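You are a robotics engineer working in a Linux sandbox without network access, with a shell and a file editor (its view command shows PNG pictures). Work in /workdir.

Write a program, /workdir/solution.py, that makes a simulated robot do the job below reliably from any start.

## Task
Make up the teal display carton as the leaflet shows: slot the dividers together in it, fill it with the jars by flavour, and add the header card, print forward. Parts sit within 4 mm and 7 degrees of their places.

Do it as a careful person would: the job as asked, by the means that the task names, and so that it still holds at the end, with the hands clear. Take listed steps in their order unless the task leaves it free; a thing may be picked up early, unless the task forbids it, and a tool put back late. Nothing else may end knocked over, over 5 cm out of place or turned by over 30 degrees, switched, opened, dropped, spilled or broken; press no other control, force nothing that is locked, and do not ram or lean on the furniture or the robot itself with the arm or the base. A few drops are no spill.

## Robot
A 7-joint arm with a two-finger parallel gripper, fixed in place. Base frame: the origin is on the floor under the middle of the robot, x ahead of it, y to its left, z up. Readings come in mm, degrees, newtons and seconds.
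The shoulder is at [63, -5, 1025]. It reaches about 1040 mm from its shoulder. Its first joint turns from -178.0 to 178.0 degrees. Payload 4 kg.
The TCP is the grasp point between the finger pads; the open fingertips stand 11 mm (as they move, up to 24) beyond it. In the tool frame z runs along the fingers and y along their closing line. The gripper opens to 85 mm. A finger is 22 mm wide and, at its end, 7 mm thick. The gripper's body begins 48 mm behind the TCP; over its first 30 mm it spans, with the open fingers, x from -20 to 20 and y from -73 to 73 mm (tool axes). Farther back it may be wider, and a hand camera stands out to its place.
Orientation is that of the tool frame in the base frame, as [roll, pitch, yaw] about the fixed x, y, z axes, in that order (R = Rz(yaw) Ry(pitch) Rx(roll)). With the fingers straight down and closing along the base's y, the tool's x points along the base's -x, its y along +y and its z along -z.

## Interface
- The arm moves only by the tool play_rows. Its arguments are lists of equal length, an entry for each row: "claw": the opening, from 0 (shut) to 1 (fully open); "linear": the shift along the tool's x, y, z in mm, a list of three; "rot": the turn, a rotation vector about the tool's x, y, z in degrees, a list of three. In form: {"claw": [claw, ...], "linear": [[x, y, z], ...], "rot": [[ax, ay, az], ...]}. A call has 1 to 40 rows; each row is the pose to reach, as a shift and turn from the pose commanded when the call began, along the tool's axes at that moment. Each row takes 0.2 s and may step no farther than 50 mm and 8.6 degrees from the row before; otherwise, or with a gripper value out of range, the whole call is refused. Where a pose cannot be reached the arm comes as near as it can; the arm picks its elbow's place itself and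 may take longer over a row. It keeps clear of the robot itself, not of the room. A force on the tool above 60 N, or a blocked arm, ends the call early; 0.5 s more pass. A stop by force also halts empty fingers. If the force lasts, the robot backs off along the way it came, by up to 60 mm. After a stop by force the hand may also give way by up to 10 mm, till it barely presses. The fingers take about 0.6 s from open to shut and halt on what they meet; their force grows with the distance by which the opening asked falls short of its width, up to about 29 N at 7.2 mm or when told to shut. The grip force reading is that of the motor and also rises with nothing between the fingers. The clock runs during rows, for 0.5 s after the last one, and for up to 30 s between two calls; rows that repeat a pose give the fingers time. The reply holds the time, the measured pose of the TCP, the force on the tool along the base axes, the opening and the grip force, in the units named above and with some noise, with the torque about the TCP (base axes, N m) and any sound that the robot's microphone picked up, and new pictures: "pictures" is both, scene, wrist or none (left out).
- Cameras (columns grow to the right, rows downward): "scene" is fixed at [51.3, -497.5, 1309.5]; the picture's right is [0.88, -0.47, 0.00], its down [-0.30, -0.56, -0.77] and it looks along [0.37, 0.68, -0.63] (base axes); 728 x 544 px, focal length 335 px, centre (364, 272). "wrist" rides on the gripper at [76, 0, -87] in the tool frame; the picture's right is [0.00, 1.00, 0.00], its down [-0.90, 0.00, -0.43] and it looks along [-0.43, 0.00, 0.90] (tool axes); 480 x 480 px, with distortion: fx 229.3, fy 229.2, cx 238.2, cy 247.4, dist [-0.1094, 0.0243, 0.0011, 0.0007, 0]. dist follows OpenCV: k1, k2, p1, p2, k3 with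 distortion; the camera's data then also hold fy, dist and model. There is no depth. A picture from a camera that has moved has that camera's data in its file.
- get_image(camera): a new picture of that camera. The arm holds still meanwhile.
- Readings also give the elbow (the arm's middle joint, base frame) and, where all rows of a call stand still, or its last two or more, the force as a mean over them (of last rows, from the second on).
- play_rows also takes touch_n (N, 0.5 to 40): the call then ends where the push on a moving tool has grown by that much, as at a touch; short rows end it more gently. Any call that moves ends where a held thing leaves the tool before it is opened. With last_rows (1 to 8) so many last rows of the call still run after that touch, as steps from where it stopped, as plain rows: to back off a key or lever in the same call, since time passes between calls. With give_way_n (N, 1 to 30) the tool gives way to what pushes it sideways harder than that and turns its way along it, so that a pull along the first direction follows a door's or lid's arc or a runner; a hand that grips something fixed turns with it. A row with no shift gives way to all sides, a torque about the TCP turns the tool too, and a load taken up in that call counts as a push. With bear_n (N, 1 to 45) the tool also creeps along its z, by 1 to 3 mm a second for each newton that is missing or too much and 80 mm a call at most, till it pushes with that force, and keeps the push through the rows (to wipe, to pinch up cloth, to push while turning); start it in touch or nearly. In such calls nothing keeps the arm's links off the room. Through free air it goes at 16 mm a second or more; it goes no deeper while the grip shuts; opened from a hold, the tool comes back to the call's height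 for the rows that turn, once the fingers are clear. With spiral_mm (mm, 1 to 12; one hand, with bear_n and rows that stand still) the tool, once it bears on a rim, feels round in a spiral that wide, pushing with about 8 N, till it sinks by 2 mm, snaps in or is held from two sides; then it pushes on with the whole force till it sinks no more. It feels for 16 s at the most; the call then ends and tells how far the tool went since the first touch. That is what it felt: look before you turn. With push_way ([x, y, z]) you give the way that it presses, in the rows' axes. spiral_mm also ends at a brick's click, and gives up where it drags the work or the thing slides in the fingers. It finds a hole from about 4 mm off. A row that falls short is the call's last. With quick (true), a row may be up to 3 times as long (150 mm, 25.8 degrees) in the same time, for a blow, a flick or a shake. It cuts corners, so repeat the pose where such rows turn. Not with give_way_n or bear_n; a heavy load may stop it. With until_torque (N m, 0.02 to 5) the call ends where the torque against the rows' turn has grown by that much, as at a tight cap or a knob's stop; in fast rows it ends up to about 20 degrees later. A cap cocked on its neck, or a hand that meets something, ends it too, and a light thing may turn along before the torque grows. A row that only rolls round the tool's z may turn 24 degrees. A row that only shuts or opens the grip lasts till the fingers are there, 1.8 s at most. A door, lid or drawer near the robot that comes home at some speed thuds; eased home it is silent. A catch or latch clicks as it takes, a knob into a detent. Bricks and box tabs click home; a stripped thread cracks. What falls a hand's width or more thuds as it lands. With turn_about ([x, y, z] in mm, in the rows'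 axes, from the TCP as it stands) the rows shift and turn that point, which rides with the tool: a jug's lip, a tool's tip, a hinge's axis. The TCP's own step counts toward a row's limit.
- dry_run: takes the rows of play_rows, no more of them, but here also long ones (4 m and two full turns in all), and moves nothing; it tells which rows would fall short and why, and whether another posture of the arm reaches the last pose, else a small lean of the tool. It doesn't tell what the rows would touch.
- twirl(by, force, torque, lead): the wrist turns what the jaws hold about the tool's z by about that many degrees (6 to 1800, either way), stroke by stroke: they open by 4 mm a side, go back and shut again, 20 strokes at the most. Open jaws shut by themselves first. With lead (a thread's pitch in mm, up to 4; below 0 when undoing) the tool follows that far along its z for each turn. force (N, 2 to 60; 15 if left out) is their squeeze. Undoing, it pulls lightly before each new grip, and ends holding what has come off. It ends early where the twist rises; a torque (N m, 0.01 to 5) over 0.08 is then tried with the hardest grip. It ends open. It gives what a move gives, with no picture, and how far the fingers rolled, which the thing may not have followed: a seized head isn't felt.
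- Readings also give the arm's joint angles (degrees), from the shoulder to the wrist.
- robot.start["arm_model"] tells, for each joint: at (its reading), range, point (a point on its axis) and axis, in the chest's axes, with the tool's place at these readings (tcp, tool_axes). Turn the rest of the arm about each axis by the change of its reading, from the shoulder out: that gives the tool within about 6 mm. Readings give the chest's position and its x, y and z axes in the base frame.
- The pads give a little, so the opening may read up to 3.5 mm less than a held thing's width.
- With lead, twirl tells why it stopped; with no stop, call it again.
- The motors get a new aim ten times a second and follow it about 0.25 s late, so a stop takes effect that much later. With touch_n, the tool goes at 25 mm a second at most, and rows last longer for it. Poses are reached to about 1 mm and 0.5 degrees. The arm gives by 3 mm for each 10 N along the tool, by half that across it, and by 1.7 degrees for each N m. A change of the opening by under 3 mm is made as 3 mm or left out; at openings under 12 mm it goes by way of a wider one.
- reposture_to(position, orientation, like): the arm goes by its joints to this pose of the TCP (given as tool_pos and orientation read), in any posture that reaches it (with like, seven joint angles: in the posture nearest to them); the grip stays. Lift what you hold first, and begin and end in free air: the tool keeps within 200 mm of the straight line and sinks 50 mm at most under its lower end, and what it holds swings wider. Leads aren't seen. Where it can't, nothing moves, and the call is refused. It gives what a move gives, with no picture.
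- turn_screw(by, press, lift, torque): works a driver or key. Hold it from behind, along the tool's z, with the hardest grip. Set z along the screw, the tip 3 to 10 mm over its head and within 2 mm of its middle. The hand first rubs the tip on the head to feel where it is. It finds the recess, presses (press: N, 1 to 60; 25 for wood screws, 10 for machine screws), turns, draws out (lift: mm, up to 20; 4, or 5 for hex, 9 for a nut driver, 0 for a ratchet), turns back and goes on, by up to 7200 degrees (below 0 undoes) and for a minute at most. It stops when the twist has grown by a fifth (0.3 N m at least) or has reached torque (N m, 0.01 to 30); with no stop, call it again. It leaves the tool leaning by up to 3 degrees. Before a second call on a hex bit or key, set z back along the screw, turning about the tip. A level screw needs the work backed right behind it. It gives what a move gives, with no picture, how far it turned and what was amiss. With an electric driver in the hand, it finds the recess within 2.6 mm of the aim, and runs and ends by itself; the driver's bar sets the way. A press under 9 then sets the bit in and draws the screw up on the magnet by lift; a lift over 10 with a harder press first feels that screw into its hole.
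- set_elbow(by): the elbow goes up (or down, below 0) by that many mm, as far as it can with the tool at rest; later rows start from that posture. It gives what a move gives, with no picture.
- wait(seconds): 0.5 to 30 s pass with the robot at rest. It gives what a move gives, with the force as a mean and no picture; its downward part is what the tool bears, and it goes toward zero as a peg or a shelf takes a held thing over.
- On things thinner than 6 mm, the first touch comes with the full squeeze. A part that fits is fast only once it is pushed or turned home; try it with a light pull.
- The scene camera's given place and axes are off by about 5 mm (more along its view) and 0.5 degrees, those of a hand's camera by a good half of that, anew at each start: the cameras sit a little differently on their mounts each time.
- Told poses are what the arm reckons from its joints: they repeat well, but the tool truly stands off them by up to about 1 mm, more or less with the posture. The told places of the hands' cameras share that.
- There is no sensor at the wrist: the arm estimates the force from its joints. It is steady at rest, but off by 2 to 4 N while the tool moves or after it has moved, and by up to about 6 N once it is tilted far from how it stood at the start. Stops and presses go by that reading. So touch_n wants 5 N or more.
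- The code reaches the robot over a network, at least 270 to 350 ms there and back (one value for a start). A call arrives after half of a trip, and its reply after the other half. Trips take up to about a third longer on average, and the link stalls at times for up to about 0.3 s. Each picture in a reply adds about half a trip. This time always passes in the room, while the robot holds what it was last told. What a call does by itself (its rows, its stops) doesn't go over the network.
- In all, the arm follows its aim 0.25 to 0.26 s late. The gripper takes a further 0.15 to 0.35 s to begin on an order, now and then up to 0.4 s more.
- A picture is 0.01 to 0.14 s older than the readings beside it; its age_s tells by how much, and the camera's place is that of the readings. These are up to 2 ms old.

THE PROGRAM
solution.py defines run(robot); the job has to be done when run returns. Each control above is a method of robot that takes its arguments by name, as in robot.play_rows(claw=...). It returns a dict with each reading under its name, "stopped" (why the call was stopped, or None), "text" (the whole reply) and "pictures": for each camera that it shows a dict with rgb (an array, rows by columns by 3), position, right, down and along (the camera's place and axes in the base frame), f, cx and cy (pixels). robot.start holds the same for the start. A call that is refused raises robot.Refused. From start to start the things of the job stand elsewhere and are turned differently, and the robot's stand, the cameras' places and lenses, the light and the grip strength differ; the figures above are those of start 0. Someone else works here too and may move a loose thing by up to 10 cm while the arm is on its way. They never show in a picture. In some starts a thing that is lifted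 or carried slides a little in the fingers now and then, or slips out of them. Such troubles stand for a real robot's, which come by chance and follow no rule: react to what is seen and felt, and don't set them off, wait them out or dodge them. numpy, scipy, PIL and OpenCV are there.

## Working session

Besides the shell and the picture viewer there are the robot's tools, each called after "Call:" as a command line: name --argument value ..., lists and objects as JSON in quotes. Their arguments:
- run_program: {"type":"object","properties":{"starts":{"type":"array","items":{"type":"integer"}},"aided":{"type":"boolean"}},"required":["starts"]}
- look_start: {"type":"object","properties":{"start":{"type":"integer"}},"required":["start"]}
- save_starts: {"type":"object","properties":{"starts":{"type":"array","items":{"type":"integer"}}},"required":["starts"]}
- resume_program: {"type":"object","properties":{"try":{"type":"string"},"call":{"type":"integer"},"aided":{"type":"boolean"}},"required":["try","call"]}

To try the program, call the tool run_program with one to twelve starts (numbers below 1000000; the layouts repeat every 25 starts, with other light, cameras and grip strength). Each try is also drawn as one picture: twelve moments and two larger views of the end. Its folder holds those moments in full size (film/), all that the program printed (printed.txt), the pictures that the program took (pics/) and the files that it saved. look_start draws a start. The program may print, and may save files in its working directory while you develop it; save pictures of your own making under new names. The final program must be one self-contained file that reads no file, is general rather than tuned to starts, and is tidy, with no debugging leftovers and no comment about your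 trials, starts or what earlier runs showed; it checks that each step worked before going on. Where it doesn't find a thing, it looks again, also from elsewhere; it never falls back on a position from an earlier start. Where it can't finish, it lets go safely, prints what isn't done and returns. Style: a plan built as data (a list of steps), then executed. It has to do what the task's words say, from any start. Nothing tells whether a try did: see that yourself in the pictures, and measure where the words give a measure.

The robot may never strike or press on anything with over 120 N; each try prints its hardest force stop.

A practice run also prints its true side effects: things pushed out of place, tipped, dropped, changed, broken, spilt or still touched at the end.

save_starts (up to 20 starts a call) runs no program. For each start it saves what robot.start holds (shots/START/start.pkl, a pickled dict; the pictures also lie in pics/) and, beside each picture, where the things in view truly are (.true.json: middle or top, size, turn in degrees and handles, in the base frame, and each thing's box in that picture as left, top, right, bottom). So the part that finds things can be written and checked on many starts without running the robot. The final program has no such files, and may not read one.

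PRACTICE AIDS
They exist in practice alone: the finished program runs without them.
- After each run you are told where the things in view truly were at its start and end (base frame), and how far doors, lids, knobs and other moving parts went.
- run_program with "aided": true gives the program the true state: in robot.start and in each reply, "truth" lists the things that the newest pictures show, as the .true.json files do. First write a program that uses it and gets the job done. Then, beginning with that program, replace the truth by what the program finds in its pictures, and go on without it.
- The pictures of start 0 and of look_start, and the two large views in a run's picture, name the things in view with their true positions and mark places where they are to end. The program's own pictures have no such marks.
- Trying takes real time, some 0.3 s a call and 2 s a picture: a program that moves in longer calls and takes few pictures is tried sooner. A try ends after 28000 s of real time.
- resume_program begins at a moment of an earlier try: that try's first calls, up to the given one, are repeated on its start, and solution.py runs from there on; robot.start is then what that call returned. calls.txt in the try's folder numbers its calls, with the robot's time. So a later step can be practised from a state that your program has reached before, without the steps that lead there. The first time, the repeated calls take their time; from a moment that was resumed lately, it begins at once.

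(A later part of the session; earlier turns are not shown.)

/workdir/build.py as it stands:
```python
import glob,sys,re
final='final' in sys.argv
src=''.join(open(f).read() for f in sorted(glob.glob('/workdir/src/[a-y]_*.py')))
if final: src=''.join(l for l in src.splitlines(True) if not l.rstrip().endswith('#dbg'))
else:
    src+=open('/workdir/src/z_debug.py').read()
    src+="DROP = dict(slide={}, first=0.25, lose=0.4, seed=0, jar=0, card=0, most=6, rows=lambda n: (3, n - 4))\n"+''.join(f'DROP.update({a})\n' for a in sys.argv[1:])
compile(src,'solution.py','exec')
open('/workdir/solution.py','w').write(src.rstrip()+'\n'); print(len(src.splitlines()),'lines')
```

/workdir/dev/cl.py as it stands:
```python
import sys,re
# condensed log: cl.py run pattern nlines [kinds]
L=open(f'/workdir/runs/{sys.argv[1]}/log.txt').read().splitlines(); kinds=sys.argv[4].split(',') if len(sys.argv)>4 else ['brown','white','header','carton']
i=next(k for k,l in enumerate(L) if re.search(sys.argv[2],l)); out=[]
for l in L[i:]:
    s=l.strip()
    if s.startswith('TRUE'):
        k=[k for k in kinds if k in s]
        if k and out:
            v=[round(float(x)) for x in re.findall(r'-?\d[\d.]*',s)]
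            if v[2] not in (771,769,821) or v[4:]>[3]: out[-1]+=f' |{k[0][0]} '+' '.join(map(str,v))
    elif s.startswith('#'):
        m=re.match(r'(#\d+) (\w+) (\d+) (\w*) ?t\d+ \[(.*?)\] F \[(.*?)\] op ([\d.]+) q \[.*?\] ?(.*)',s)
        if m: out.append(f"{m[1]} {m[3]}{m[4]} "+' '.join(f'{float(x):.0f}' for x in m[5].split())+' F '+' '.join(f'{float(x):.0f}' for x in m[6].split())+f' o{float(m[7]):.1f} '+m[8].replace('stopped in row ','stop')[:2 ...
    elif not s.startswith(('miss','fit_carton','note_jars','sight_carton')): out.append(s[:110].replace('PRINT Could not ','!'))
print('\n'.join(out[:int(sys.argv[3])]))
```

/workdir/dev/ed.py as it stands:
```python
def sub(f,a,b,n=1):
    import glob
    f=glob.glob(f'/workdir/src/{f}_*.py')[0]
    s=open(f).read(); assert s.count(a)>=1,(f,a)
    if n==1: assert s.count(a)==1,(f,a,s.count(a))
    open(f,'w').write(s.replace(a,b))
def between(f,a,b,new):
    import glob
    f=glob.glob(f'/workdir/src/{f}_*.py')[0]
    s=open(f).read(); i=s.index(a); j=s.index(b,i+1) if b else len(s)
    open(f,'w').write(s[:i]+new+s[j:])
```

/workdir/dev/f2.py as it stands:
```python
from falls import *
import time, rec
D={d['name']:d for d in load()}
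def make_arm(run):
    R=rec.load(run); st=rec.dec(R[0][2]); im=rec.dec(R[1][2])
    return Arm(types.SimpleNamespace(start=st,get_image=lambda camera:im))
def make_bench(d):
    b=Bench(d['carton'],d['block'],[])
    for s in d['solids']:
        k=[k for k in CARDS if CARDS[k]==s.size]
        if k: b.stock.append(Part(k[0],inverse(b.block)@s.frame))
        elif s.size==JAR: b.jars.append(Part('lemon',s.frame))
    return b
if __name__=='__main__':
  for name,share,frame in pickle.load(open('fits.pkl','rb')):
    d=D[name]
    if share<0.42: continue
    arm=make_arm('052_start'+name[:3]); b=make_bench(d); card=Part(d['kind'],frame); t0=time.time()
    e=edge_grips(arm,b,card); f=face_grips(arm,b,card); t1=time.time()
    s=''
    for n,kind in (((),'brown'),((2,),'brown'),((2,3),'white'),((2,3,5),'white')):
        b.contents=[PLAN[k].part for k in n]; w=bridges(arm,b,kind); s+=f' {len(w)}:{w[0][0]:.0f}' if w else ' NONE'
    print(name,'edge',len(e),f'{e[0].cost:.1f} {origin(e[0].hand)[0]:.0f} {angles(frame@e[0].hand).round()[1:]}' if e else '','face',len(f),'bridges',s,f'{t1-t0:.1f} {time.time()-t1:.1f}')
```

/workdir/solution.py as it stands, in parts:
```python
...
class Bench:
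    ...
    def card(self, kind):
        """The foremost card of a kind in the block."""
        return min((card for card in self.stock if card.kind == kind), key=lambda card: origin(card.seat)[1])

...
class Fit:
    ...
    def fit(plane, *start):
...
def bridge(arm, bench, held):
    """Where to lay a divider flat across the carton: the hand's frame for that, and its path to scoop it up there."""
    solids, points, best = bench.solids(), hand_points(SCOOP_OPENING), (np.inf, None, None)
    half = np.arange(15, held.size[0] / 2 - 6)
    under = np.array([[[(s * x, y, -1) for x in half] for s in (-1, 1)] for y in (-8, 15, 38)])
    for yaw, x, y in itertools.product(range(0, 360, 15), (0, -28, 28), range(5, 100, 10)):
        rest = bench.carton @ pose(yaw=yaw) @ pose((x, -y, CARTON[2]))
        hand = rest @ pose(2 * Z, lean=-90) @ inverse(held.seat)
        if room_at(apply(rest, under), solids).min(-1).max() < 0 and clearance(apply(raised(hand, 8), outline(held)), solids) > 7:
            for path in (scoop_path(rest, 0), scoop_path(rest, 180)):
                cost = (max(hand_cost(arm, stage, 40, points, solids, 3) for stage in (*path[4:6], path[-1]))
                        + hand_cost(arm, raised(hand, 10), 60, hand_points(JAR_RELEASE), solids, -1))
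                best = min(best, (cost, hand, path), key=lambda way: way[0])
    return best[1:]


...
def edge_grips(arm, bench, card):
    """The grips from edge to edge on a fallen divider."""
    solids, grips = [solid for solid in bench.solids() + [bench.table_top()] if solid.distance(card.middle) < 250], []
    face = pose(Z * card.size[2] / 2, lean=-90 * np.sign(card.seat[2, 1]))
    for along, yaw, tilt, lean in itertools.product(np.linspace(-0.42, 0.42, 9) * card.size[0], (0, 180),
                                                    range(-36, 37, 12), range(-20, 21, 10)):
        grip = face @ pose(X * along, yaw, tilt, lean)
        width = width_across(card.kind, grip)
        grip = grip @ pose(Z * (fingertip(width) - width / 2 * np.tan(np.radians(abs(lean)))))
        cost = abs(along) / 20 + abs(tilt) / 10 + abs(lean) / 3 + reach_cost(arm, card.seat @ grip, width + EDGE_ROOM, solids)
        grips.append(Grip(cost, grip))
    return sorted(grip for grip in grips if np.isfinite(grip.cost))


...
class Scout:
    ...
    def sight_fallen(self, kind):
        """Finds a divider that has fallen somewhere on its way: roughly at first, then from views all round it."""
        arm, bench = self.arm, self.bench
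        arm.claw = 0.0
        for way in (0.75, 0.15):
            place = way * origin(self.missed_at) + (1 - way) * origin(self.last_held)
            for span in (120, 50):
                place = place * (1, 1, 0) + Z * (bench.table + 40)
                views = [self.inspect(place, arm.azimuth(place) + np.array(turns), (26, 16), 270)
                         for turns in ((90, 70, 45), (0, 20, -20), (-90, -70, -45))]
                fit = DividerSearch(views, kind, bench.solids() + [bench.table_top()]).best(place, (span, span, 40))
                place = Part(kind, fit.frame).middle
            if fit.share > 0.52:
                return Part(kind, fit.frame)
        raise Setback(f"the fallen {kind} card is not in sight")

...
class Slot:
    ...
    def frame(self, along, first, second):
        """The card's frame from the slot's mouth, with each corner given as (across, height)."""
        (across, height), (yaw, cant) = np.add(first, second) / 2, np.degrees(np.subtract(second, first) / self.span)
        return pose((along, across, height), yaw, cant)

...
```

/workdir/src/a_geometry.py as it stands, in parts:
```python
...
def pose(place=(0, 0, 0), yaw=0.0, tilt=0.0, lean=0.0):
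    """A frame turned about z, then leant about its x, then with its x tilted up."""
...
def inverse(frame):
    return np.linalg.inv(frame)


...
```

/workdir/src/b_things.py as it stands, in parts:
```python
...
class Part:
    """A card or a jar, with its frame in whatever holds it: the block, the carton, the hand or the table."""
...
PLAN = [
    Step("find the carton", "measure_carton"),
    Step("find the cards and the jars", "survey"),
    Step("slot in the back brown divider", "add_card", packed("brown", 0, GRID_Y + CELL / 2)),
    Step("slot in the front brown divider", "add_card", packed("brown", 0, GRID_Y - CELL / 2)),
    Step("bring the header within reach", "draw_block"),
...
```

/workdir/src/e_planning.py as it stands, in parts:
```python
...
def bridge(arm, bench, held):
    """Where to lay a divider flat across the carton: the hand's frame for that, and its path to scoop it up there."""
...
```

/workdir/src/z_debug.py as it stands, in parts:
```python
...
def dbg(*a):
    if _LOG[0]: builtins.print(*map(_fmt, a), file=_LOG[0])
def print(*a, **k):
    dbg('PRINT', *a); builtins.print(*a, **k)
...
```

Call:
run_program --starts '[721,724,728,730]' --aided true

```text
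start 721: the program ran to its end; ended at 254 s after 60 calls; force stops 0; side effects: none; picture: runs/053_start721/film.png
truly, at the start (base frame, mm): display carton middle [585.0, -176.0, 767.0], turned -138.0 degrees; brown divider strip middle [703.0, 105.0, 771.0], turned -149.0 degrees; white divider strip middle [744.0, 34.0, 771.0], turned -149.0 degrees; brown divider strip middle [724.0, 69.0, 771.0], turned -149.0 degrees; white divider strip middle [765.0, -1.0, 771.0], turned -149.0 degrees; header card middle [785.0, -35.0, 821.0], turned -149.0 degrees; orange trial jar middle [633.0, 175.0, 782.0], turned -57.0 degrees; orange trial jar middle [466.0, -27.0, 782.0], turned -159.0 degrees; orange trial jar middle [442.0, -281.0, 782.0], turned 102.0 degrees; lemon trial jar middle [543.0, 23.0, 782.0], turned -41.0 degrees; lemon trial jar middle [389.0, -187.0, 782.0], turned -68.0 degrees; lemon trial jar middle [503.0, -351.0, 782.0], turned 103.0 degrees; guava trial jar middle [509.0, 110.0, 782.0], turned 159.0 degrees; guava trial jar middle [423.0, -99.0, 782.0], turned -111.0 degrees; guava trial jar middle [280.0, -183.0, 782.0], turned 54.0 degrees
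truly, at the end (base frame, mm): display carton middle [589.0, -179.0, 767.0], turned -138.0 degrees; brown divider strip middle [548.0, -172.0, 776.0], turned 161.0 degrees; white divider strip middle [745.0, 33.0, 771.0], turned -149.0 degrees; brown divider strip middle [724.0, 69.0, 771.0], turned -149.0 degrees; white divider strip middle [766.0, -2.0, 771.0], turned -149.0 degrees; header card middle [785.0, -35.0, 821.0], turned -150.0 degrees; orange trial jar middle [633.0, 175.0, 782.0], turned -57.0 degrees; orange trial jar middle [466.0, -27.0, 782.0], turned -159.0 degrees; orange trial jar middle [442.0, -281.0, 782.0], turned 102.0 degrees; lemon trial jar middle [543.0, 23.0, 782.0], turned -41.0 degrees; lemon trial jar middle [389.0, -187.0, 782.0], turned -68.0 degrees; lemon trial jar middle [503.0, -351.0, 782.0], turned 103.0 degrees; guava trial jar middle [509.0, 110.0, 782.0], turned 159.0 degrees; guava trial jar middle [423.0, -99.0, 782.0], turned -111.0 degrees; guava trial jar middle [280.0, -183.0, 782.0], turned 54.0 degrees; drink mix display leaflet middle [814.0, -257.0, 873.0], turned -134.0 degrees
Could not slot in the back brown divider: the brown card has slipped out of the fingers
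Could not slot in the back brown divider: there is no room to turn the brown card up
Could not slot in the back brown divider: there is no room to turn the brown card up
Could not slot in the back brown divider: there is no room to turn the brown card up
Could not slot in the back brown divider: there is no room to turn the brown card up
Could not slot in the back brown divider: there is no room to turn the brown card up
Could not slot in the back brown divider: there is no room to turn the brown card up
Could not slot in the back brown divider: there is no room to turn the brown card up
Could not slot in the back brown divider: there is no room to turn the brown card up
Not done: slot in the back brown divider; slot in the front brown divider; bring the header within reach; slot in the left white divider; set the header aside to make room for the hand; slot in the right white divider

start 724: the program ran to its end; ended at 252 s after 59 calls; force stops 0; side effects: none; picture: runs/053_start724/film.png
truly, at the start (base frame, mm): display carton middle [560.0, -170.0, 767.0], turned -48.0 degrees; brown divider strip middle [711.0, 53.0, 771.0], turned -157.0 degrees; white divider strip middle [743.0, -22.0, 771.0], turned -157.0 degrees; brown divider strip middle [727.0, 15.0, 771.0], turned -157.0 degrees; white divider strip middle [760.0, -60.0, 771.0], turned -157.0 degrees; header card middle [775.0, -96.0, 821.0], turned -157.0 degrees; orange trial jar middle [679.0, 144.0, 782.0], turned -10.0 degrees; orange trial jar middle [442.0, -81.0, 782.0], turned -49.0 degrees; orange trial jar middle [421.0, -352.0, 782.0], turned -17.0 degrees; lemon trial jar middle [489.0, -20.0, 782.0], turned 164.0 degrees; lemon trial jar middle [408.0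, -247.0, 782.0], turned 39.0 degrees; lemon trial jar middle [513.0, -418.0, 782.0], turned -54.0 degrees; guava trial jar middle [584.0, 83.0, 782.0], turned -11.0 degrees; guava trial jar middle [382.0, -139.0, 782.0], turned -56.0 degrees; guava trial jar middle [325.0, -207.0, 782.0], turned -24.0 degrees; drink mix display leaflet middle [839.0, -333.0, 873.0], turned -120.0 degrees
truly, at the end (base frame, mm): display carton middle [561.0, -171.0, 767.0], turned -48.0 degrees; brown divider strip middle [560.0, -170.0, 771.0], turned 161.0 degrees; white divider strip middle [744.0, -23.0, 771.0], turned -157.0 degrees; brown divider strip middle [727.0, 15.0, 771.0], turned -157.0 degrees; white divider strip middle [760.0, -60.0, 771.0], turned -157.0 degrees; header card middle [775.0, -95.0, 821.0], turned -157.0 degrees; orange trial jar middle [679.0, 144.0, 782.0], turned -10.0 degrees; orange trial jar middle [442.0, -81.0, 782.0], turned -49.0 degrees; orange trial jar middle [421.0, -352.0, 782.0], turned -17.0 degrees; lemon trial jar middle [489.0, -20.0, 782.0], turned 164.0 degrees; lemon trial jar middle [408.0, -247.0, 782.0], turned 39.0 degrees; lemon trial jar middle [513.0, -418.0, 782.0], turned -54.0 degrees; guava trial jar middle [584.0, 83.0, 782.0], turned -11.0 degrees; guava trial jar middle [382.0, -139.0, 782.0], turned -56.0 degrees; guava trial jar middle [325.0, -207.0, 782.0], turned -24.0 degrees; slotted block middle [745.0, -26.0, 751.0], turned -157.0 degrees
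Could not slot in the back brown divider: the brown card has slipped out of the fingers
Could not slot in the back brown divider: there is no room to turn the brown card up
Could not slot in the back brown divider: there is no room to turn the brown card up
Could not slot in the back brown divider: there is no room to turn the brown card up
Could not slot in the back brown divider: there is no room to turn the brown card up
Could not slot in the back brown divider: there is no room to turn the brown card up
Could not slot in the back brown divider: there is no room to turn the brown card up
Could not slot in the back brown divider: there is no room to turn the brown card up
Could not slot in the back brown divider: there is no room to turn the brown card up
Not done: slot in the back brown divider; slot in the front brown divider; bring the header within reach; slot in the left white divider; set the header aside to make room for the hand; slot in the right white divider

start 728: the program ran to its end; ended at 471 s after 105 calls; force stops 0; side effects: none; picture: runs/053_start728/film.png
truly, at the start (base frame, mm): display carton middle [673.0, -199.0, 767.0], turned -93.0 degrees; brown divider strip middle [583.0, 28.0, 771.0], turned -89.0 degrees; white divider strip middle [665.0, 29.0, 771.0], turned -89.0 degrees; brown divider strip middle [624.0, 28.0, 771.0], turned -89.0 degrees; white divider strip middle [706.0, 29.0, 771.0], turned -89.0 degrees; header card middle [745.0, 29.0, 821.0], turned -89.0 degrees; orange trial jar middle [637.0, 195.0, 782.0], turned 75.0 degrees; orange trial jar middle [507.0, -191.0, 782.0], turned -83.0 degrees; orange trial jar middle [670.0, -366.0, 782.0], turned 82.0 degrees; lemon trial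 jar middle [516.0, -113.0, 782.0], turned 24.0 degrees; lemon trial jar middle [583.0, -348.0, 782.0], turned -112.0 degrees; lemon trial jar middle [812.0, -363.0, 782.0], turned 58.0 degrees; guava trial jar middle [501.0, -12.0, 782.0], turned 5.0 degrees; guava trial jar middle [498.0, -282.0, 782.0], turned 74.0 degrees; guava trial jar middle [506.0, -365.0, 782.0], turned 79.0 degrees; thread guard middle [550.0, 385.0, 744.0], turned 180.0 degrees
truly, at the end (base frame, mm): display carton middle [676.0, -197.0, 767.0], turned -92.0 degrees; brown divider strip middle [701.0, -198.0, 769.0], turned 88.0 degrees; white divider strip middle [665.0, 29.0, 771.0], turned -90.0 degrees; brown divider strip middle [664.0, -176.0, 796.0], turned 157.0 degrees; white divider strip middle [706.0, 29.0, 771.0], turned -90.0 degrees; header card middle [744.0, 29.0, 821.0], turned -90.0 degrees; orange trial jar middle [637.0, 195.0, 782.0], turned 75.0 degrees; orange trial jar middle [507.0, -191.0, 782.0], turned -83.0 degrees; orange trial jar middle [670.0, -366.0, 782.0], turned 82.0 degrees; lemon trial jar middle [516.0, -113.0, 782.0], turned 24.0 degrees; lemon trial jar middle [583.0, -348.0, 782.0], turned -112.0 degrees; lemon trial jar middle [812.0, -363.0, 782.0], turned 58.0 degrees; guava trial jar middle [501.0, -12.0, 782.0], turned 5.0 degrees; guava trial jar middle [498.0, -282.0, 782.0], turned 74.0 degrees; guava trial jar middle [506.0, -365.0, 782.0], turned 79.0 degrees; drink mix display leaflet middle [906.0, -74.0, 873.0], turned -88.0 degrees
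Could not slot in the back brown divider: the brown card has slipped out of the fingers
Could not slot in the front brown divider: the brown card has slipped out of the fingers
Could not slot in the front brown divider: there is no room to turn the brown card up
Could not slot in the front brown divider: there is no room to turn the brown card up
Could not slot in the front brown divider: there is no room to turn the brown card up
Could not slot in the front brown divider: there is no room to turn the brown card up
Could not slot in the front brown divider: there is no room to turn the brown card up
Could not slot in the front brown divider: there is no room to turn the brown card up
Could not slot in the front brown divider: there is no room to turn the brown card up
Could not slot in the front brown divider: there is no room to turn the brown card up
Not done: slot in the front brown divider; bring the header within reach; slot in the left white divider; set the header aside to make room for the hand; slot in the right white divider

start 730: the program ran to its end; ended at 242 s after 56 calls; force stops 0; side effects: none; picture: runs/053_start730/film.png
truly, at the start (base frame, mm): display carton middle [623.0, 327.0, 767.0], turned -44.0 degrees; brown divider strip middle [413.0, 461.0, 771.0], turned -39.0 degrees; white divider strip middle [465.0, 524.0, 771.0], turned -39.0 degrees; brown divider strip middle [439.0, 492.0, 771.0], turned -39.0 degrees; white divider strip middle [491.0, 556.0, 771.0], turned -39.0 degrees; header card middle [516.0, 586.0, 821.0], turned -39.0 degrees; orange trial jar middle [329.0, 604.0, 782.0], turned -29.0 degrees; orange trial jar middle [491.0, 220.0, 782.0], turned 22.0 degrees; orange trial jar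 middle [774.0, 232.0, 782.0], turned -145.0 degrees; lemon trial jar middle [425.0, 284.0, 782.0], turned 51.0 degrees; lemon trial jar middle [652.0, 159.0, 782.0], turned 45.0 degrees; lemon trial jar middle [840.0, 285.0, 782.0], turned 47.0 degrees; guava trial jar middle [344.0, 338.0, 782.0], turned 149.0 degrees; guava trial jar middle [562.0, 180.0, 782.0], turned 33.0 degrees; guava trial jar middle [626.0, 71.0, 782.0], turned -140.0 degrees
truly, at the end (base frame, mm): display carton middle [623.0, 327.0, 767.0], turned -44.0 degrees; brown divider strip middle [623.0, 326.0, 795.0], turned -150.0 degrees; white divider strip middle [464.0, 524.0, 771.0], turned -40.0 degrees; brown divider strip middle [438.0, 492.0, 771.0], turned -40.0 degrees; white divider strip middle [491.0, 555.0, 771.0], turned -40.0 degrees; header card middle [515.0, 585.0, 821.0], turned -40.0 degrees; orange trial jar middle [329.0, 604.0, 782.0], turned -29.0 degrees; orange trial jar middle [491.0, 220.0, 782.0], turned 22.0 degrees; orange trial jar middle [774.0, 232.0, 782.0], turned -145.0 degrees; lemon trial jar middle [425.0, 284.0, 782.0], turned 51.0 degrees; lemon trial jar middle [652.0, 159.0, 782.0], turned 45.0 degrees; lemon trial jar middle [840.0, 285.0, 782.0], turned 47.0 degrees; guava trial jar middle [344.0, 338.0, 782.0], turned 149.0 degrees; guava trial jar middle [562.0, 180.0, 782.0], turned 33.0 degrees; guava trial jar middle [626.0, 71.0, 782.0], turned -140.0 degrees; drink mix display leaflet middle [822.0, 539.0, 873.0], turned -45.0 degrees
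Could not slot in the back brown divider: the brown card has slipped out of the fingers
Could not slot in the back brown divider: there is no room to turn the brown card up
Could not slot in the back brown divider: there is no room to turn the brown card up
Could not slot in the back brown divider: there is no room to turn the brown card up
Could not slot in the back brown divider: there is no room to turn the brown card up
Could not slot in the back brown divider: there is no room to turn the brown card up
Could not slot in the back brown divider: there is no room to turn the brown card up
Could not slot in the back brown divider: there is no room to turn the brown card up
Could not slot in the back brown divider: there is no room to turn the brown card up
Not done: slot in the back brown divider; slot in the front brown divider; bring the header within reach; slot in the left white divider; set the header aside to make room for the hand; slot in the right white divider
```

```bash
cd /workdir; python3 build.py final
```

```text
2171 lines
```

```bash
cd /workdir/dev; grep -h -E "sight_fallen|^edge|^bridge" ../runs/053_start*/log.txt | cut -c1-110; cat > f3.py <<'E'
from f2 import *
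for name in ('721a','724a','728a','729a','730a'):
    d=D[name]; arm=make_arm('052_start'+name[:3]); b=make_bench(d); s=''; t0=time.time()
    for n,kind in (((),'brown'),((2,),'brown'),((2,3),'white'),((2,3,5),'white')):
        b.contents=[PLAN[k].part for k in n]
        for side,yaw in ((90,0),(90,180),(-90,0),(-90,180)):
            held=Part(kind,inverse(pose(Z*25,lean=side)@pose(Z*17,yaw)))
            s+=' ok' if bridge(arm,b,held)[0] is not None else ' --'
        s+=' |'
    print(name,s,f'{(time.time()-t0)/16:.1f}')
E
python3 f3.py
```

```text
sight_fallen 0.62 <592.1 -98.2 784.9|115.5 78.8 64.2>
sight_fallen 0.62 <592.4 -98.2 784.1|118.0 80.9 64.6>
edges 3.94 [41.71 20.38 25] <614.4 -79.0 820.2|36.2 13.2 -3.9> 50.00
edge grip <1.4 -0.9 -2.4|-0.0 0.1 0.1> 50.00
sight_fallen 0.56 <563.8 -131.8 776.7|-138.4 -101.6 71.1>
sight_fallen 0.56 <564.0 -131.8 777.0|-137.2 -100.5 71.2>
edges 2.44 [-8.47 19.03 25] <561.7 -131.6 797.7|-37.3 5.5 3.4> 50.00
edge grip <-0.2 0.0 -4.7|-0.1 -0.0 0.0> 50.00
sight_fallen 0.49 <577.0 7.4 794.4|68.6 3.0 15.8>
sight_fallen 0.54 <580.5 3.2 795.5|66.9 -0.1 3.6>
sight_fallen 0.72 <605.8 -175.9 785.8|-103.1 -40.1 58.1>
sight_fallen 0.75 <605.8 -175.9 785.8|-103.2 -40.2 58.2>
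edges 5.63 [-12.25 16.86 25] <610.0 -167.3 804.3|-58.3 14.2 -23.7> 50.00
edge grip <1.0 -1.1 -4.1|0.0 -0.0 -0.3> 50.20
sight_fallen 0.69 <448.1 396.0 772.0|141.0 -124.2 69.0>
sight_fallen 0.70 <448.0 395.9 772.3|140.5 -124.6 68.8>
edges 1.49 [-4.33 20.38 25] <443.5 394.4 792.6|83.3 5.7 -11.9> 50.00
edge grip <-0.1 -0.5 -4.6|-0.0 0.1 0.0> 50.20
721a  ok ok -- -- | ok ok -- -- | ok ok -- -- | ok ok -- -- | 2.5
724a  ok ok -- -- | ok ok -- -- | ok ok -- -- | -- -- -- -- | 2.5
728a  ok ok -- -- | ok ok -- -- | ok ok -- -- | -- -- -- -- | 2.4
729a  ok ok -- -- | ok ok -- -- | ok ok -- -- | ok ok -- -- | 2.3
730a  ok ok -- -- | ok ok -- -- | ok ok -- -- | -- -- -- -- | 2.3
```

```bash
cd /workdir/dev; cat > a5.py <<'E'
from ed import *
sub('e','range(5, 100, 10)','range(-25, 100, 10)')
sub('e','''    """The grips from edge to edge on a fallen divider."""''','''    """The grips from edge to edge on a divider that lies on its back."""''')
sub('e','lean=-90 * np.sign(card.seat[2, 1]))','lean=90)')
sub('f','''                return Part(kind, fit.frame)
''','''                return Part(kind, fit.frame @ pose(yaw=180 * (fit.frame[2, 1] > 0)))
''')
sub('f','''        """Finds a divider that has fallen somewhere on its way: roughly at first, then from views all round it."""''','''        """Finds a divider that has fallen on its way, roughly and then from all round.  Its lower face is called its back."""''')
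E
python3 a5.py; sed -i 's/((90,0),(90,180),(-90,0),(-90,180))/((90,0),(90,180))/' f3.py; python3 f3.py; cd ..; cat > dev/short.sh <<'E'
cd /workdir; python3 build.py "$1" >/dev/null; cat dev/short_tail.py >> solution.py
E
cat > dev/short_tail.py <<'E'

PLAN[:] = PLAN[:8]
_said = []
def print(*a):
    dbg('PRINT', *a)
    t = a[0].replace('Could not slot in the ', '')[:90]
    if t not in _said[-1:]: builtins.print(t)
    _said.append(t)
E
sh dev/short.sh "once={0:1,1:1,2:1,3:1},rows=lambda n:(1,n-5)"
```

```text
721a  ok ok | ok ok | ok ok | ok ok | 1.8
724a  ok ok | ok ok | ok ok | -- -- | 1.7
728a  ok ok | ok ok | ok ok | -- -- | 1.6
729a  ok ok | ok ok | ok ok | ok ok | 1.6
730a  ok ok | ok ok | ok ok | -- -- | 1.6
```

Call:
run_program --starts '[721,724,728,730]' --aided true

```text
start 721: the program ran to its end; ended at 1193 s after 266 calls; force stops 0; side effects: none; picture: runs/054_start721/film.png
truly, at the start (base frame, mm): display carton middle [585.0, -176.0, 767.0], turned -138.0 degrees; brown divider strip middle [703.0, 105.0, 771.0], turned -149.0 degrees; white divider strip middle [744.0, 34.0, 771.0], turned -149.0 degrees; brown divider strip middle [724.0, 69.0, 771.0], turned -149.0 degrees; white divider strip middle [765.0, -1.0, 771.0], turned -149.0 degrees; header card middle [785.0, -35.0, 821.0], turned -149.0 degrees; orange trial jar middle [633.0, 175.0, 782.0], turned -57.0 degrees; orange trial jar middle [466.0, -27.0, 782.0], turned -159.0 degrees; orange trial jar middle [442.0, -281.0, 782.0], turned 102.0 degrees; lemon trial jar middle [543.0, 23.0, 782.0], turned -41.0 degrees; lemon trial jar middle [389.0, -187.0, 782.0], turned -68.0 degrees; lemon trial jar middle [503.0, -351.0, 782.0], turned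 103.0 degrees; guava trial jar middle [509.0, 110.0, 782.0], turned 159.0 degrees; guava trial jar middle [423.0, -99.0, 782.0], turned -111.0 degrees; guava trial jar middle [280.0, -183.0, 782.0], turned 54.0 degrees
truly, at the end (base frame, mm): display carton middle [584.0, -175.0, 767.0], turned -139.0 degrees; brown divider strip middle [601.0, -194.0, 769.0], turned -139.0 degrees; white divider strip middle [604.0, -154.0, 769.0], turned -49.0 degrees; brown divider strip middle [564.0, -151.0, 769.0], turned -139.0 degrees; white divider strip middle [561.0, -191.0, 769.0], turned 131.0 degrees; header card middle [699.0, 112.0, 821.0], turned -151.0 degrees; orange trial jar middle [633.0, 175.0, 782.0], turned -57.0 degrees; orange trial jar middle [466.0, -27.0, 782.0], turned -159.0 degrees; orange trial jar middle [442.0, -281.0, 782.0], turned 102.0 degrees; lemon trial jar middle [543.0, 23.0, 782.0], turned -41.0 degrees; lemon trial jar middle [389.0, -187.0, 782.0], turned -68.0 degrees; lemon trial jar middle [503.0, -351.0, 782.0], turned 103.0 degrees; guava trial jar middle [509.0, 110.0, 782.0], turned 159.0 degrees; guava trial jar middle [423.0, -99.0, 782.0], turned -111.0 degrees; guava trial jar middle [280.0, -183.0, 782.0], turned 54.0 degrees; drink mix display leaflet middle [814.0, -257.0, 873.0], turned -134.0 degrees
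back brown divider: the brown card has slipped out of the fingers
solution.py:2220: UserWarning: Gimbal lock detected. Setting third angle to zero since it is not possible to uniquely determine all angles.
  if _LOG[0]: builtins.print(*map(_fmt, a), file=_LOG[0])
front brown divider: the brown card has slipped out of the fingers
left white divider: the white card has slipped out of the fingers
right white divider: the white card is not where it was
right white divider: the white card has slipped out of the fingers
The display is made up.

start 724: the program ran to its end; ended at 1127 s after 223 calls; force stops 0; side effects: dm long0 on the floor; picture: runs/054_start724/film.png
truly, at the start (base frame, mm): display carton middle [560.0, -170.0, 767.0], turned -48.0 degrees; brown divider strip middle [711.0, 53.0, 771.0], turned -157.0 degrees; white divider strip middle [743.0, -22.0, 771.0], turned -157.0 degrees; brown divider strip middle [727.0, 15.0, 771.0], turned -157.0 degrees; white divider strip middle [760.0, -60.0, 771.0], turned -157.0 degrees; header card middle [775.0, -96.0, 821.0], turned -157.0 degrees; orange trial jar middle [679.0, 144.0, 782.0], turned -10.0 degrees; orange trial jar middle [442.0, -81.0, 782.0], turned -49.0 degrees; orange trial jar middle [421.0, -352.0, 782.0], turned -17.0 degrees; lemon trial jar middle [489.0, -20.0, 782.0], turned 164.0 degrees; lemon trial jar middle [408.0, -247.0, 782.0], turned 39.0 degrees; lemon trial jar middle [513.0, -418.0, 782.0], turned -54.0 degrees; guava trial jar middle [584.0, 83.0, 782.0], turned -11.0 degrees; guava trial jar middle [382.0, -139.0, 782.0], turned -56.0 degrees; guava trial jar middle [325.0, -207.0, 782.0], turned -24.0 degrees; drink mix display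 leaflet middle [839.0, -333.0, 873.0], turned -120.0 degrees
truly, at the end (base frame, mm): display carton middle [560.0, -170.0, 767.0], turned -48.0 degrees; brown divider strip middle [362.0, 138.0, 1.0], turned -24.0 degrees; white divider strip middle [743.0, -23.0, 771.0], turned -157.0 degrees; brown divider strip middle [727.0, 15.0, 771.0], turned -157.0 degrees; white divider strip middle [760.0, -60.0, 771.0], turned -157.0 degrees; header card middle [775.0, -96.0, 821.0], turned -157.0 degrees; orange trial jar middle [679.0, 144.0, 782.0], turned -10.0 degrees; orange trial jar middle [442.0, -81.0, 782.0], turned -49.0 degrees; orange trial jar middle [421.0, -352.0, 782.0], turned -17.0 degrees; lemon trial jar middle [489.0, -20.0, 782.0], turned 164.0 degrees; lemon trial jar middle [408.0, -247.0, 782.0], turned 39.0 degrees; lemon trial jar middle [513.0, -418.0, 782.0], turned -54.0 degrees; guava trial jar middle [578.0, 81.0, 782.0], turned -10.0 degrees; guava trial jar middle [382.0, -139.0, 782.0], turned -56.0 degrees; guava trial jar middle [325.0, -207.0, 782.0], turned -24.0 degrees; slotted block middle [745.0, -25.0, 751.0], turned -157.0 degrees
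back brown divider: the brown card has slipped out of the fingers
solution.py:2220: UserWarning: Gimbal lock detected. Setting third angle to zero since it is not possible to uniquely determine all angles.
  if _LOG[0]: builtins.print(*map(_fmt, a), file=_LOG[0])
back brown divider: the fallen brown card is not in sight
Not done: slot in the back brown divider; slot in the front brown divider; bring the heade

start 728: the program ran to its end; ended at 1221 s after 267 calls; force stops 0; side effects: none; picture: runs/054_start728/film.png
truly, at the start (base frame, mm): display carton middle [673.0, -199.0, 767.0], turned -93.0 degrees; brown divider strip middle [583.0, 28.0, 771.0], turned -89.0 degrees; white divider strip middle [665.0, 29.0, 771.0], turned -89.0 degrees; brown divider strip middle [624.0, 28.0, 771.0], turned -89.0 degrees; white divider strip middle [706.0, 29.0, 771.0], turned -89.0 degrees; header card middle [745.0, 29.0, 821.0], turned -89.0 degrees; orange trial jar middle [637.0, 195.0, 782.0], turned 75.0 degrees; orange trial jar middle [507.0, -191.0, 782.0], turned -83.0 degrees; orange trial jar middle [670.0, -366.0, 782.0], turned 82.0 degrees; lemon trial jar middle [516.0, -113.0, 782.0], turned 24.0 degrees; lemon trial jar middle [583.0, -348.0, 782.0], turned -112.0 degrees; lemon trial jar middle [812.0, -363.0, 782.0], turned 58.0 degrees; guava trial jar middle [501.0, -12.0, 782.0], turned 5.0 degrees; guava trial jar middle [498.0, -282.0, 782.0], turned 74.0 degrees; guava trial jar middle [506.0, -365.0, 782.0], turned 79.0 degrees; thread guard middle [550.0, 385.0, 744.0], turned 180.0 degrees
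truly, at the end (base frame, mm): display carton middle [668.0, -200.0, 767.0], turned -92.0 degrees; brown divider strip middle [693.0, -202.0, 769.0], turned 88.0 degrees; white divider strip middle [666.0, -172.0, 769.0], turned 178.0 degrees; brown divider strip middle [636.0, -199.0, 769.0], turned 88.0 degrees; white divider strip middle [650.0, -194.0, 796.0], turned 162.0 degrees; header card middle [578.0, 30.0, 821.0], turned -91.0 degrees; orange trial jar middle [637.0, 195.0, 782.0], turned 75.0 degrees; orange trial jar middle [534.0, -205.0, 782.0], turned -84.0 degrees; orange trial jar middle [670.0, -366.0, 782.0], turned 82.0 degrees; lemon trial jar middle [516.0, -113.0, 782.0], turned 24.0 degrees; lemon trial jar middle [583.0, -348.0, 782.0], turned -112.0 degrees; lemon trial jar middle [812.0, -363.0, 782.0], turned 58.0 degrees; guava trial jar middle [501.0, -12.0, 782.0], turned 5.0 degrees; guava trial jar middle [498.0, -282.0, 782.0], turned 74.0 degrees; guava trial jar middle [506.0, -365.0, 782.0], turned 79.0 degrees; drink mix display leaflet middle [906.0, -74.0, 873.0], turned -88.0 degrees
back brown divider: the brown card has slipped out of the fingers
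front brown divider: the brown card has slipped out of the fingers
solution.py:2220: UserWarning: Gimbal lock detected. Setting third angle to zero since it is not possible to uniquely determine all angles.
  if _LOG[0]: builtins.print(*map(_fmt, a), file=_LOG[0])
front brown divider: the brown card did not go in
left white divider: the white card has slipped out of the fingers
right white divider: the white card has slipped out of the fingers
right white divider: there is no room to turn the white card up
Not done: slot in the right white divider

start 730: the program ran to its end; ended at 906 s after 212 calls; force stops 0; side effects: none; picture: runs/054_start730/film.png
truly, at the start (base frame, mm): display carton middle [623.0, 327.0, 767.0], turned -44.0 degrees; brown divider strip middle [413.0, 461.0, 771.0], turned -39.0 degrees; white divider strip middle [465.0, 524.0, 771.0], turned -39.0 degrees; brown divider strip middle [439.0, 492.0, 771.0], turned -39.0 degrees; white divider strip middle [491.0, 556.0, 771.0], turned -39.0 degrees; header card middle [516.0, 586.0, 821.0], turned -39.0 degrees; orange trial jar middle [329.0, 604.0, 782.0], turned -29.0 degrees; orange trial jar middle [491.0, 220.0, 782.0], turned 22.0 degrees; orange trial jar middle [774.0, 232.0, 782.0], turned -145.0 degrees; lemon trial jar middle [425.0, 284.0, 782.0], turned 51.0 degrees; lemon trial jar middle [652.0, 159.0, 782.0], turned 45.0 degrees; lemon trial jar middle [840.0, 285.0, 782.0], turned 47.0 degrees; guava trial jar middle [344.0, 338.0, 782.0], turned 149.0 degrees; guava trial jar middle [562.0, 180.0, 782.0], turned 33.0 degrees; guava trial jar middle [626.0, 71.0, 782.0], turned -140.0 degrees
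truly, at the end (base frame, mm): display carton middle [623.0, 327.0, 767.0], turned -44.0 degrees; brown divider strip middle [507.0, 385.0, 741.0], turned -128.0 degrees; white divider strip middle [465.0, 524.0, 771.0], turned -40.0 degrees; brown divider strip middle [439.0, 492.0, 771.0], turned -40.0 degrees; white divider strip middle [491.0, 556.0, 771.0], turned -40.0 degrees; header card middle [516.0, 585.0, 821.0], turned -40.0 degrees; orange trial jar middle [329.0, 604.0, 782.0], turned -29.0 degrees; orange trial jar middle [491.0, 220.0, 782.0], turned 22.0 degrees; orange trial jar middle [774.0, 232.0, 782.0], turned -145.0 degrees; lemon trial jar middle [425.0, 284.0, 782.0], turned 51.0 degrees; lemon trial jar middle [652.0, 159.0, 782.0], turned 45.0 degrees; lemon trial jar middle [840.0, 285.0, 782.0], turned 47.0 degrees; guava trial jar middle [344.0, 338.0, 782.0], turned 149.0 degrees; guava trial jar middle [562.0, 180.0, 782.0], turned 33.0 degrees; guava trial jar middle [626.0, 71.0, 782.0], turned -140.0 degrees; slotted block middle [467.0, 527.0, 751.0], turned -40.0 degrees
back brown divider: the brown card has slipped out of the fingers
back brown divider: the fingers did not shut on the brown card
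back brown divider: the brown card has slipped out of the fingers
back brown divider: the fingers did not shut on the brown card
back brown divider: the brown card has fallen where it cannot be picked up
back brown divider: the fingers did not shut on the brown card
Not done: slot in the back brown divider; slot in the front brown divider; bring the heade
```

```bash
cd /workdir; python3 build.py final
```

```text
2171 lines
```

```bash
cd /workdir; grep -h -E "sight_fallen|^edge|^bridge|PRINT|squared" runs/054_start730/log.txt | cut -c1-100 | sed 's/PRINT Could not slot in the//' | head -34; python3 dev/cl.py 054_start730 "^edges" 9 brown | cut -c1-150; python3 dev/cl.py 054_start724 "grasp brown" 8 brown | cut -c1-150;  grep -h -E "squared" runs/054_start72[18]/log.txt | tr '\n' ' ' | sed 's/squared //g'
```

```text
 back brown divider: the brown card has slipped out of the fingers
sight_fallen 0.47 <673.4 488.0 763.6|-42.2 15.1 67.0>
sight_fallen 0.44 <662.2 471.5 820.6|-52.4 1.5 -1.4>
sight_fallen 0.59 <506.4 383.7 743.3|-135.2 173.6 86.3>
sight_fallen 0.58 <506.4 384.0 744.5|50.2 -0.7 79.3>
edges 6.93 [74.76 -20.84 25] <456.3 328.5 765.1|50.9 -0.1 -10.7> 50.00
edge grip <-0.5 0.2 1.2|-0.0 0.2 0.1> 47.10
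 back brown divider: the fingers did not shut on the brown card
sight_fallen 0.54 <506.6 384.0 745.5|52.5 1.4 75.5>
sight_fallen 0.58 <506.4 384.0 745.0|49.8 -1.5 75.9>
edges 9.31 [74.76 -20.84 25] <455.7 329.0 765.7|51.3 -0.4 -14.1> 50.00
edge grip <0.1 -0.0 2.5|-0.0 0.2 -0.2> 47.50
 back brown divider: the fingers did not shut on the brown card
sight_fallen 0.49 <678.5 438.4 788.1|152.8 133.8 -63.0>
sight_fallen 0.46 <662.4 483.7 817.6|-51.4 0.7 47.4>
sight_fallen 0.58 <507.2 383.5 742.8|-135.6 172.8 85.6>
sight_fallen 0.57 <506.4 383.9 745.7|50.0 -1.5 75.6>
edges 7.86 [-37.38 -20.84 25] <525.7 416.5 765.6|51.5 -0.4 -14.4> 50.00
edge grip <0.4 -0.7 43.4|0.0 0.2 -0.2> 50.50
 back brown divider: the brown card has slipped out of the fingers
sight_fallen 0.58 <506.9 383.7 742.2|48.6 -2.8 83.8>
sight_fallen 0.53 <506.8 384.0 743.6|55.2 4.0 80.2>
edges 9.46 [74.76 -20.84 25] <457.1 327.7 763.2|51.1 0.7 -9.8> 50.00
edge grip <0.3 -0.1 2.9|0.0 0.1 0.1> 47.10
 back brown divider: the fingers did not shut on the brown card
sight_fallen 0.64 <507.1 383.4 744.6|-126.4 -177.8 84.0>
sight_fallen 0.67 <507.6 383.7 744.6|-133.0 175.2 81.8>
edges 6.48 [74.76 -20.84 25] <463.5 323.0 764.3|51.8 0.7 8.1> 50.00
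edge grip <0.0 0.2 0.9|-0.0 0.1 -0.0> 47.50
 back brown divider: the fingers did not shut on the brown card
sight_fallen 0.63 <506.9 383.7 742.0|53.9 2.7 86.3>
sight_fallen 0.59 <505.6 384.2 745.9|55.9 5.9 73.1>
 back brown divider: the brown card has fallen where it cannot be picked 
sight_fallen 0.63 <507.0 383.7 742.4|-132.8 176.0 89.4>
edges 6.93 [74.76 -20.84 25] <456.3 328.5 765.1|50.9 -0.1 -10.7> 50.00
#44 5 407 361 1069 F 0 -0 1 o58.1 
#45 0 337 288 1090 F -0 0 1 o58.1 
#46 10 450 334 809 F 1 -1 1 o58.1 
#47 13T 457 328 765 F 1 -0 2 o58.1 stop13
#48 1 455 328 766 F 0 1 1 o58.1 
#49 2 456 328 766 F 0 1 1 o47.1  |b 507 384 741 -128 90
edge grip <-0.5 0.2 1.2|-0.0 0.2 0.1> 47.10
#50 2 456 328 766 F 0 1 1 o58.5 
grasp brown card 2.70
#19 5 711 52 825 F 4 -0 1 o2.7  |b 711 52 803 -157 0
INJECT 6 21
#20 21P 580 -112 904 F 3 -1 -0 o16.7 the held thing left th |b 631 5 771 -164 54
!slot in the back brown divider: the brown card has slipped out of the fingers
#21 6 580 -111 1070 F 2 2 -2 o0.0 
#22 0 451 -84 1090 F 2 0 -1 o0.0 
#23 9P 386 -149 1090 F 2 3 -0 o0.0 
1.72 1.52 -0.80 4.12 4.12 -0.90 3.81 3.61 0.20 0.14 5.31 5.51 -0.30 6.00 5.90 -0.50 4.90 4.90 5.50 5.50 0.20 -0.90 0.70 -0.10 1.60 1.60 -0.50 0.11 
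```

```bash
cd /workdir; grep -E "brown d|  #" runs/054_start724/log.txt | sed -n '/#20 /,/#34 /p' | cut -c1-60,110-200 | head -24; python3 dev/rec.py 054_start724 4 0.7 20 23 24 26 054_start730:41@60,0,420,330 42@60,0,420,330 43@60,0,420,330
```

```text
  #20 play_ 21 P t72 [579.8 -112.5 903.5] F [2.7 -1.2 -0.5]  left the tool 
      TRUE brown divider strip (631.0, 5.0, 771.0) -164.00 5
      TRUE brown divider strip (727.0, 14.0, 771.0) -157.00 
PRINT Could not slot in the back brown divider: the brown ca
  #21 play_ 6  t74 [580.3 -111.3 1069.7] F [2.1 1.5 -1.5] op
  #22 repos 0  t76 [451 -84.3 1090.2] F [2 0.5 -1] op 0.00 q
  #23 play_ 9 P t79 [386.3 -149 1089.5] F [1.5 2.9 -0.2] op 
  #24 play_ 9 P t82 [416.6 34.6 1090] F [1.2 2.1 -1.1] op 0.
  #25 play_ 11 P t86 [343.5 -146.9 1089.9] F [1.5 1 -1.3] op
  #26 play_ 18 P t93 [543.6 -225.9 857.4] F [0.7 -0.1 -2.7] 
  #27 play_ 11 P t96 [537.2 -150.9 909.2] F [1.7 1.5 -0.2] o
  #28 play_ 11 P t110 [590.1 -195.7 907.5] F [1.3 -0.4 -0.6]
  #29 play_ 11 P t114 [524 -122 927.8] F [0.9 2.1 -1.5] op 0
  #30 play_ 13 P t117 [529.2 -12.5 927.9] F [2.2 2.3 0.3] op
  #31 play_ 5  t129 [528.8 -11.9 1069.4] F [1.6 2.2 -0.8] op
  #32 repos 0  t134 [459.6 -10.3 1089.9] F [3.3 -0.8 -1.4] o
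  #33 play_ 17 P t138 [625.4 -122.7 907.5] F [2.6 -1.2 -3] o
  #34 play_ 11 P t141 [549.8 -58.3 927.8] F [1 2 -1.2] op 0.Traceback (most recent call last):
  File "/workdir/dev/rec.py", line 16, in <module>
    n,*c=a.split('@'); im=list(dec(R[int(n)][2])['pictures'].values())[0]['rgb'][:,:,::-1]
                          ~~~~~~~~~~~~~~~~~~~~~~~~~~~~~~~~~~~~~~~~~~~~^^^
IndexError: list index out of range
```

View /workdir/dev/m.png

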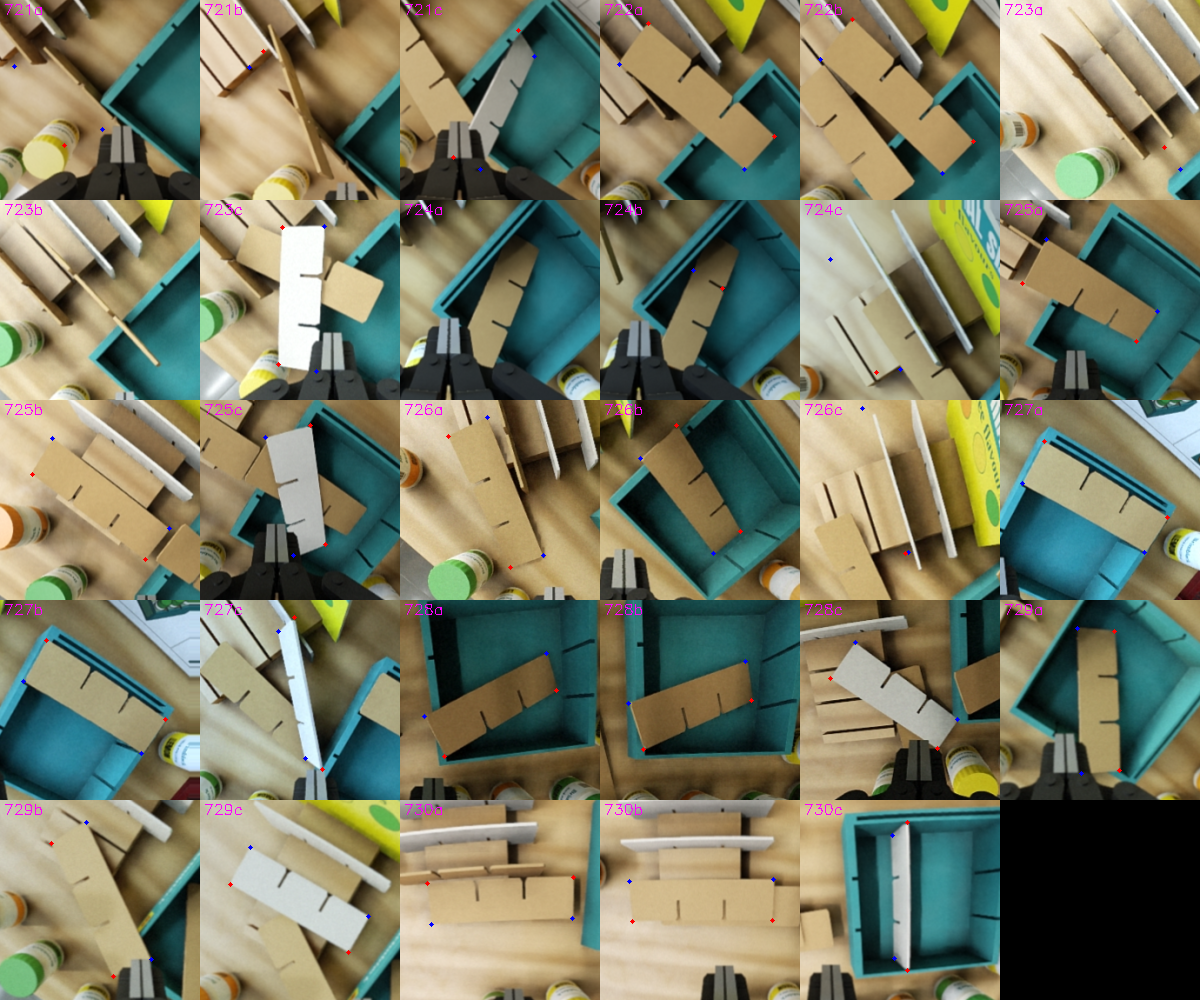

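```bash
cd /workdir; grep -E "  #.* P |sight_fallen" runs/054_start730/log.txt | awk '{print $1}' | tr '\n' ' ' | cut -c1-330; python3 dev/rec.py 054_start724 3 0.8 20 24 30 054_start730:39 40 43
```

```text
#4 #5 #6 #7 #8 #9 #10 #11 #12 #13 #14 #18 #21 #22 #23 #24 #25 #26 #27 #28 sight_fallen #31 #32 #33 sight_fallen #35 #38 #39 sight_fallen #40 #42 #43 sight_fallen #54 #55 #56 #57 #58 #59 #60 #61 sight_fallen #64 #65 #66 sight_fallen #77 #78 #79 #80 #81 #82 #83 #84 sight_fallen #85 #86 #87 sight_fallen #89 #92 #93 sight_fallen #94
```

View /workdir/dev/m.png

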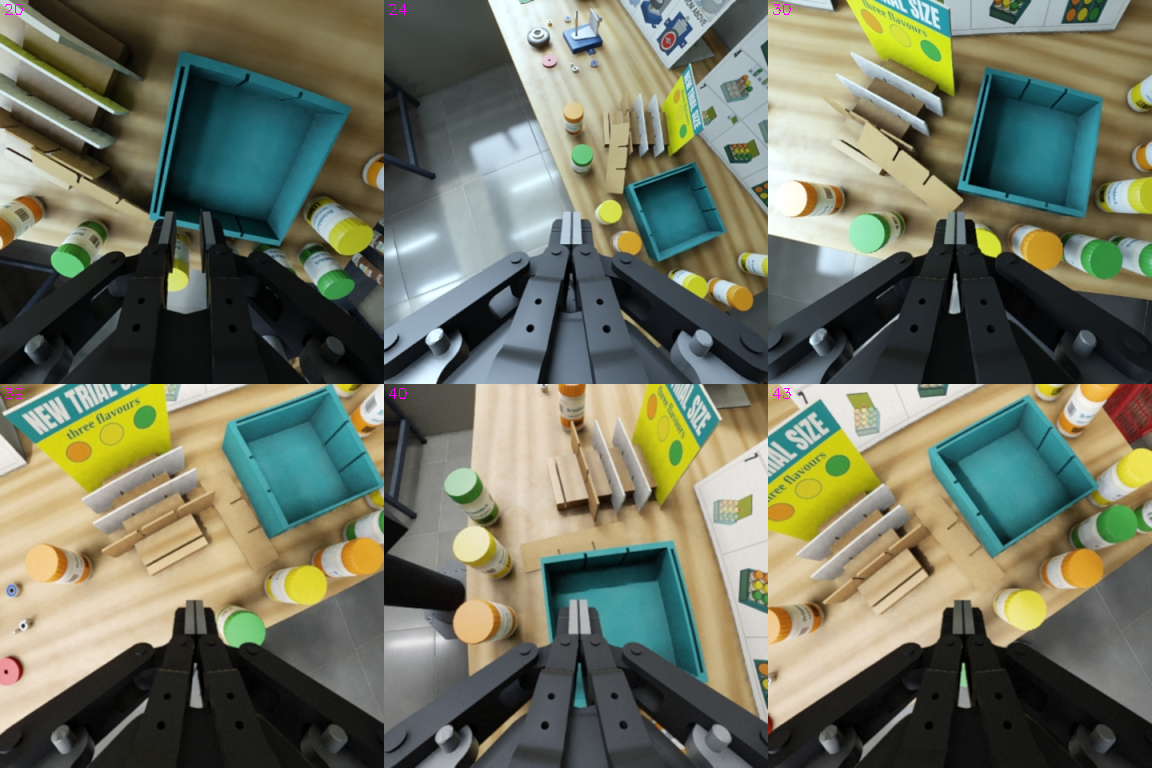

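```bash
cd /workdir; python3 dev/cl.py 054_start724 "^sight_fallen" 44 brown | cut -c1-150 | grep -v -E "^#[0-9]+ [0-9]+P? .* o0.0 $"
```

```text
sight_fallen 0.72 <630.7 4.3 770.8|29.2 16.4 52.9>
sight_fallen 0.74 <630.5 4.4 771.2|29.1 16.3 53.1>
edges 7.22 [-18.69 -20.84 25] <642.1 20.4 791.0|9.0 11.9 -35.2> 50.00
#36 5 540 51 1070 F 5 4 -0 o57.5 
#37 0 458 43 1090 F 2 2 0 o57.5 
#38 12 629 44 827 F 3 4 -1 o57.5 
#39 13T 642 20 790 F 2 5 3 o57.5 stop13 |b 631 4 770 -164 54 |b 728 14 771 -157 4
#40 1 642 20 791 F 4 5 1 o57.5 
#41 2 642 20 791 F 5 4 1 o49.0  |b 631 4 771 -164 53
edge grip <-0.3 -0.4 -0.4|0.2 -0.1 -0.1> 49.00
#42 8 642 20 863 F 3 4 0 o49.0  |b 631 4 843 -164 53
bridge <-42.5 73.6 56.0|-150.0 -0.0 -90.0>
#43 14 596 -120 857 F 3 1 -1 o48.3  |b 578 -114 835 162 89
!slot in the back brown divider: the brown card has slipped out of the fingers
#44 7 595 -120 1069 F 2 -2 -1 o48.3  |b 577 -114 1048 162 89
#45 0 450 -87 1090 F 4 0 -0 o48.3  |b 432 -83 1069 167 89
#46 10P 412 -65 1090 F 4 4 -1 o0.0  |b 362 138 1 -24 90
note_carton <560.0 -170.5 739.9|-48.2 -0.0 0.0> 0.75
note_block <744.9 -23.0 739.9|-156.8 -0.0 0.0> 0 0.82 0.82
#49 17P 516 -165 878 F -0 2 -1 o15.0 
#50 7P 548 -133 909 F 1 -1 -2 o15.0 
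seek_card 0.22 <-4.5 24.6 21.3|-0.0 -6.7 -0.1> <577.3 -152.9 786.1|-48.2 -6.7 -0.1>
sight_fallen 0.44 <644.6 -254.3 785.9|-135.6 165.8 25.5>
sight_fallen 0.44 <718.2 -231.1 785.9|31.6 -21.8 3.2>
```

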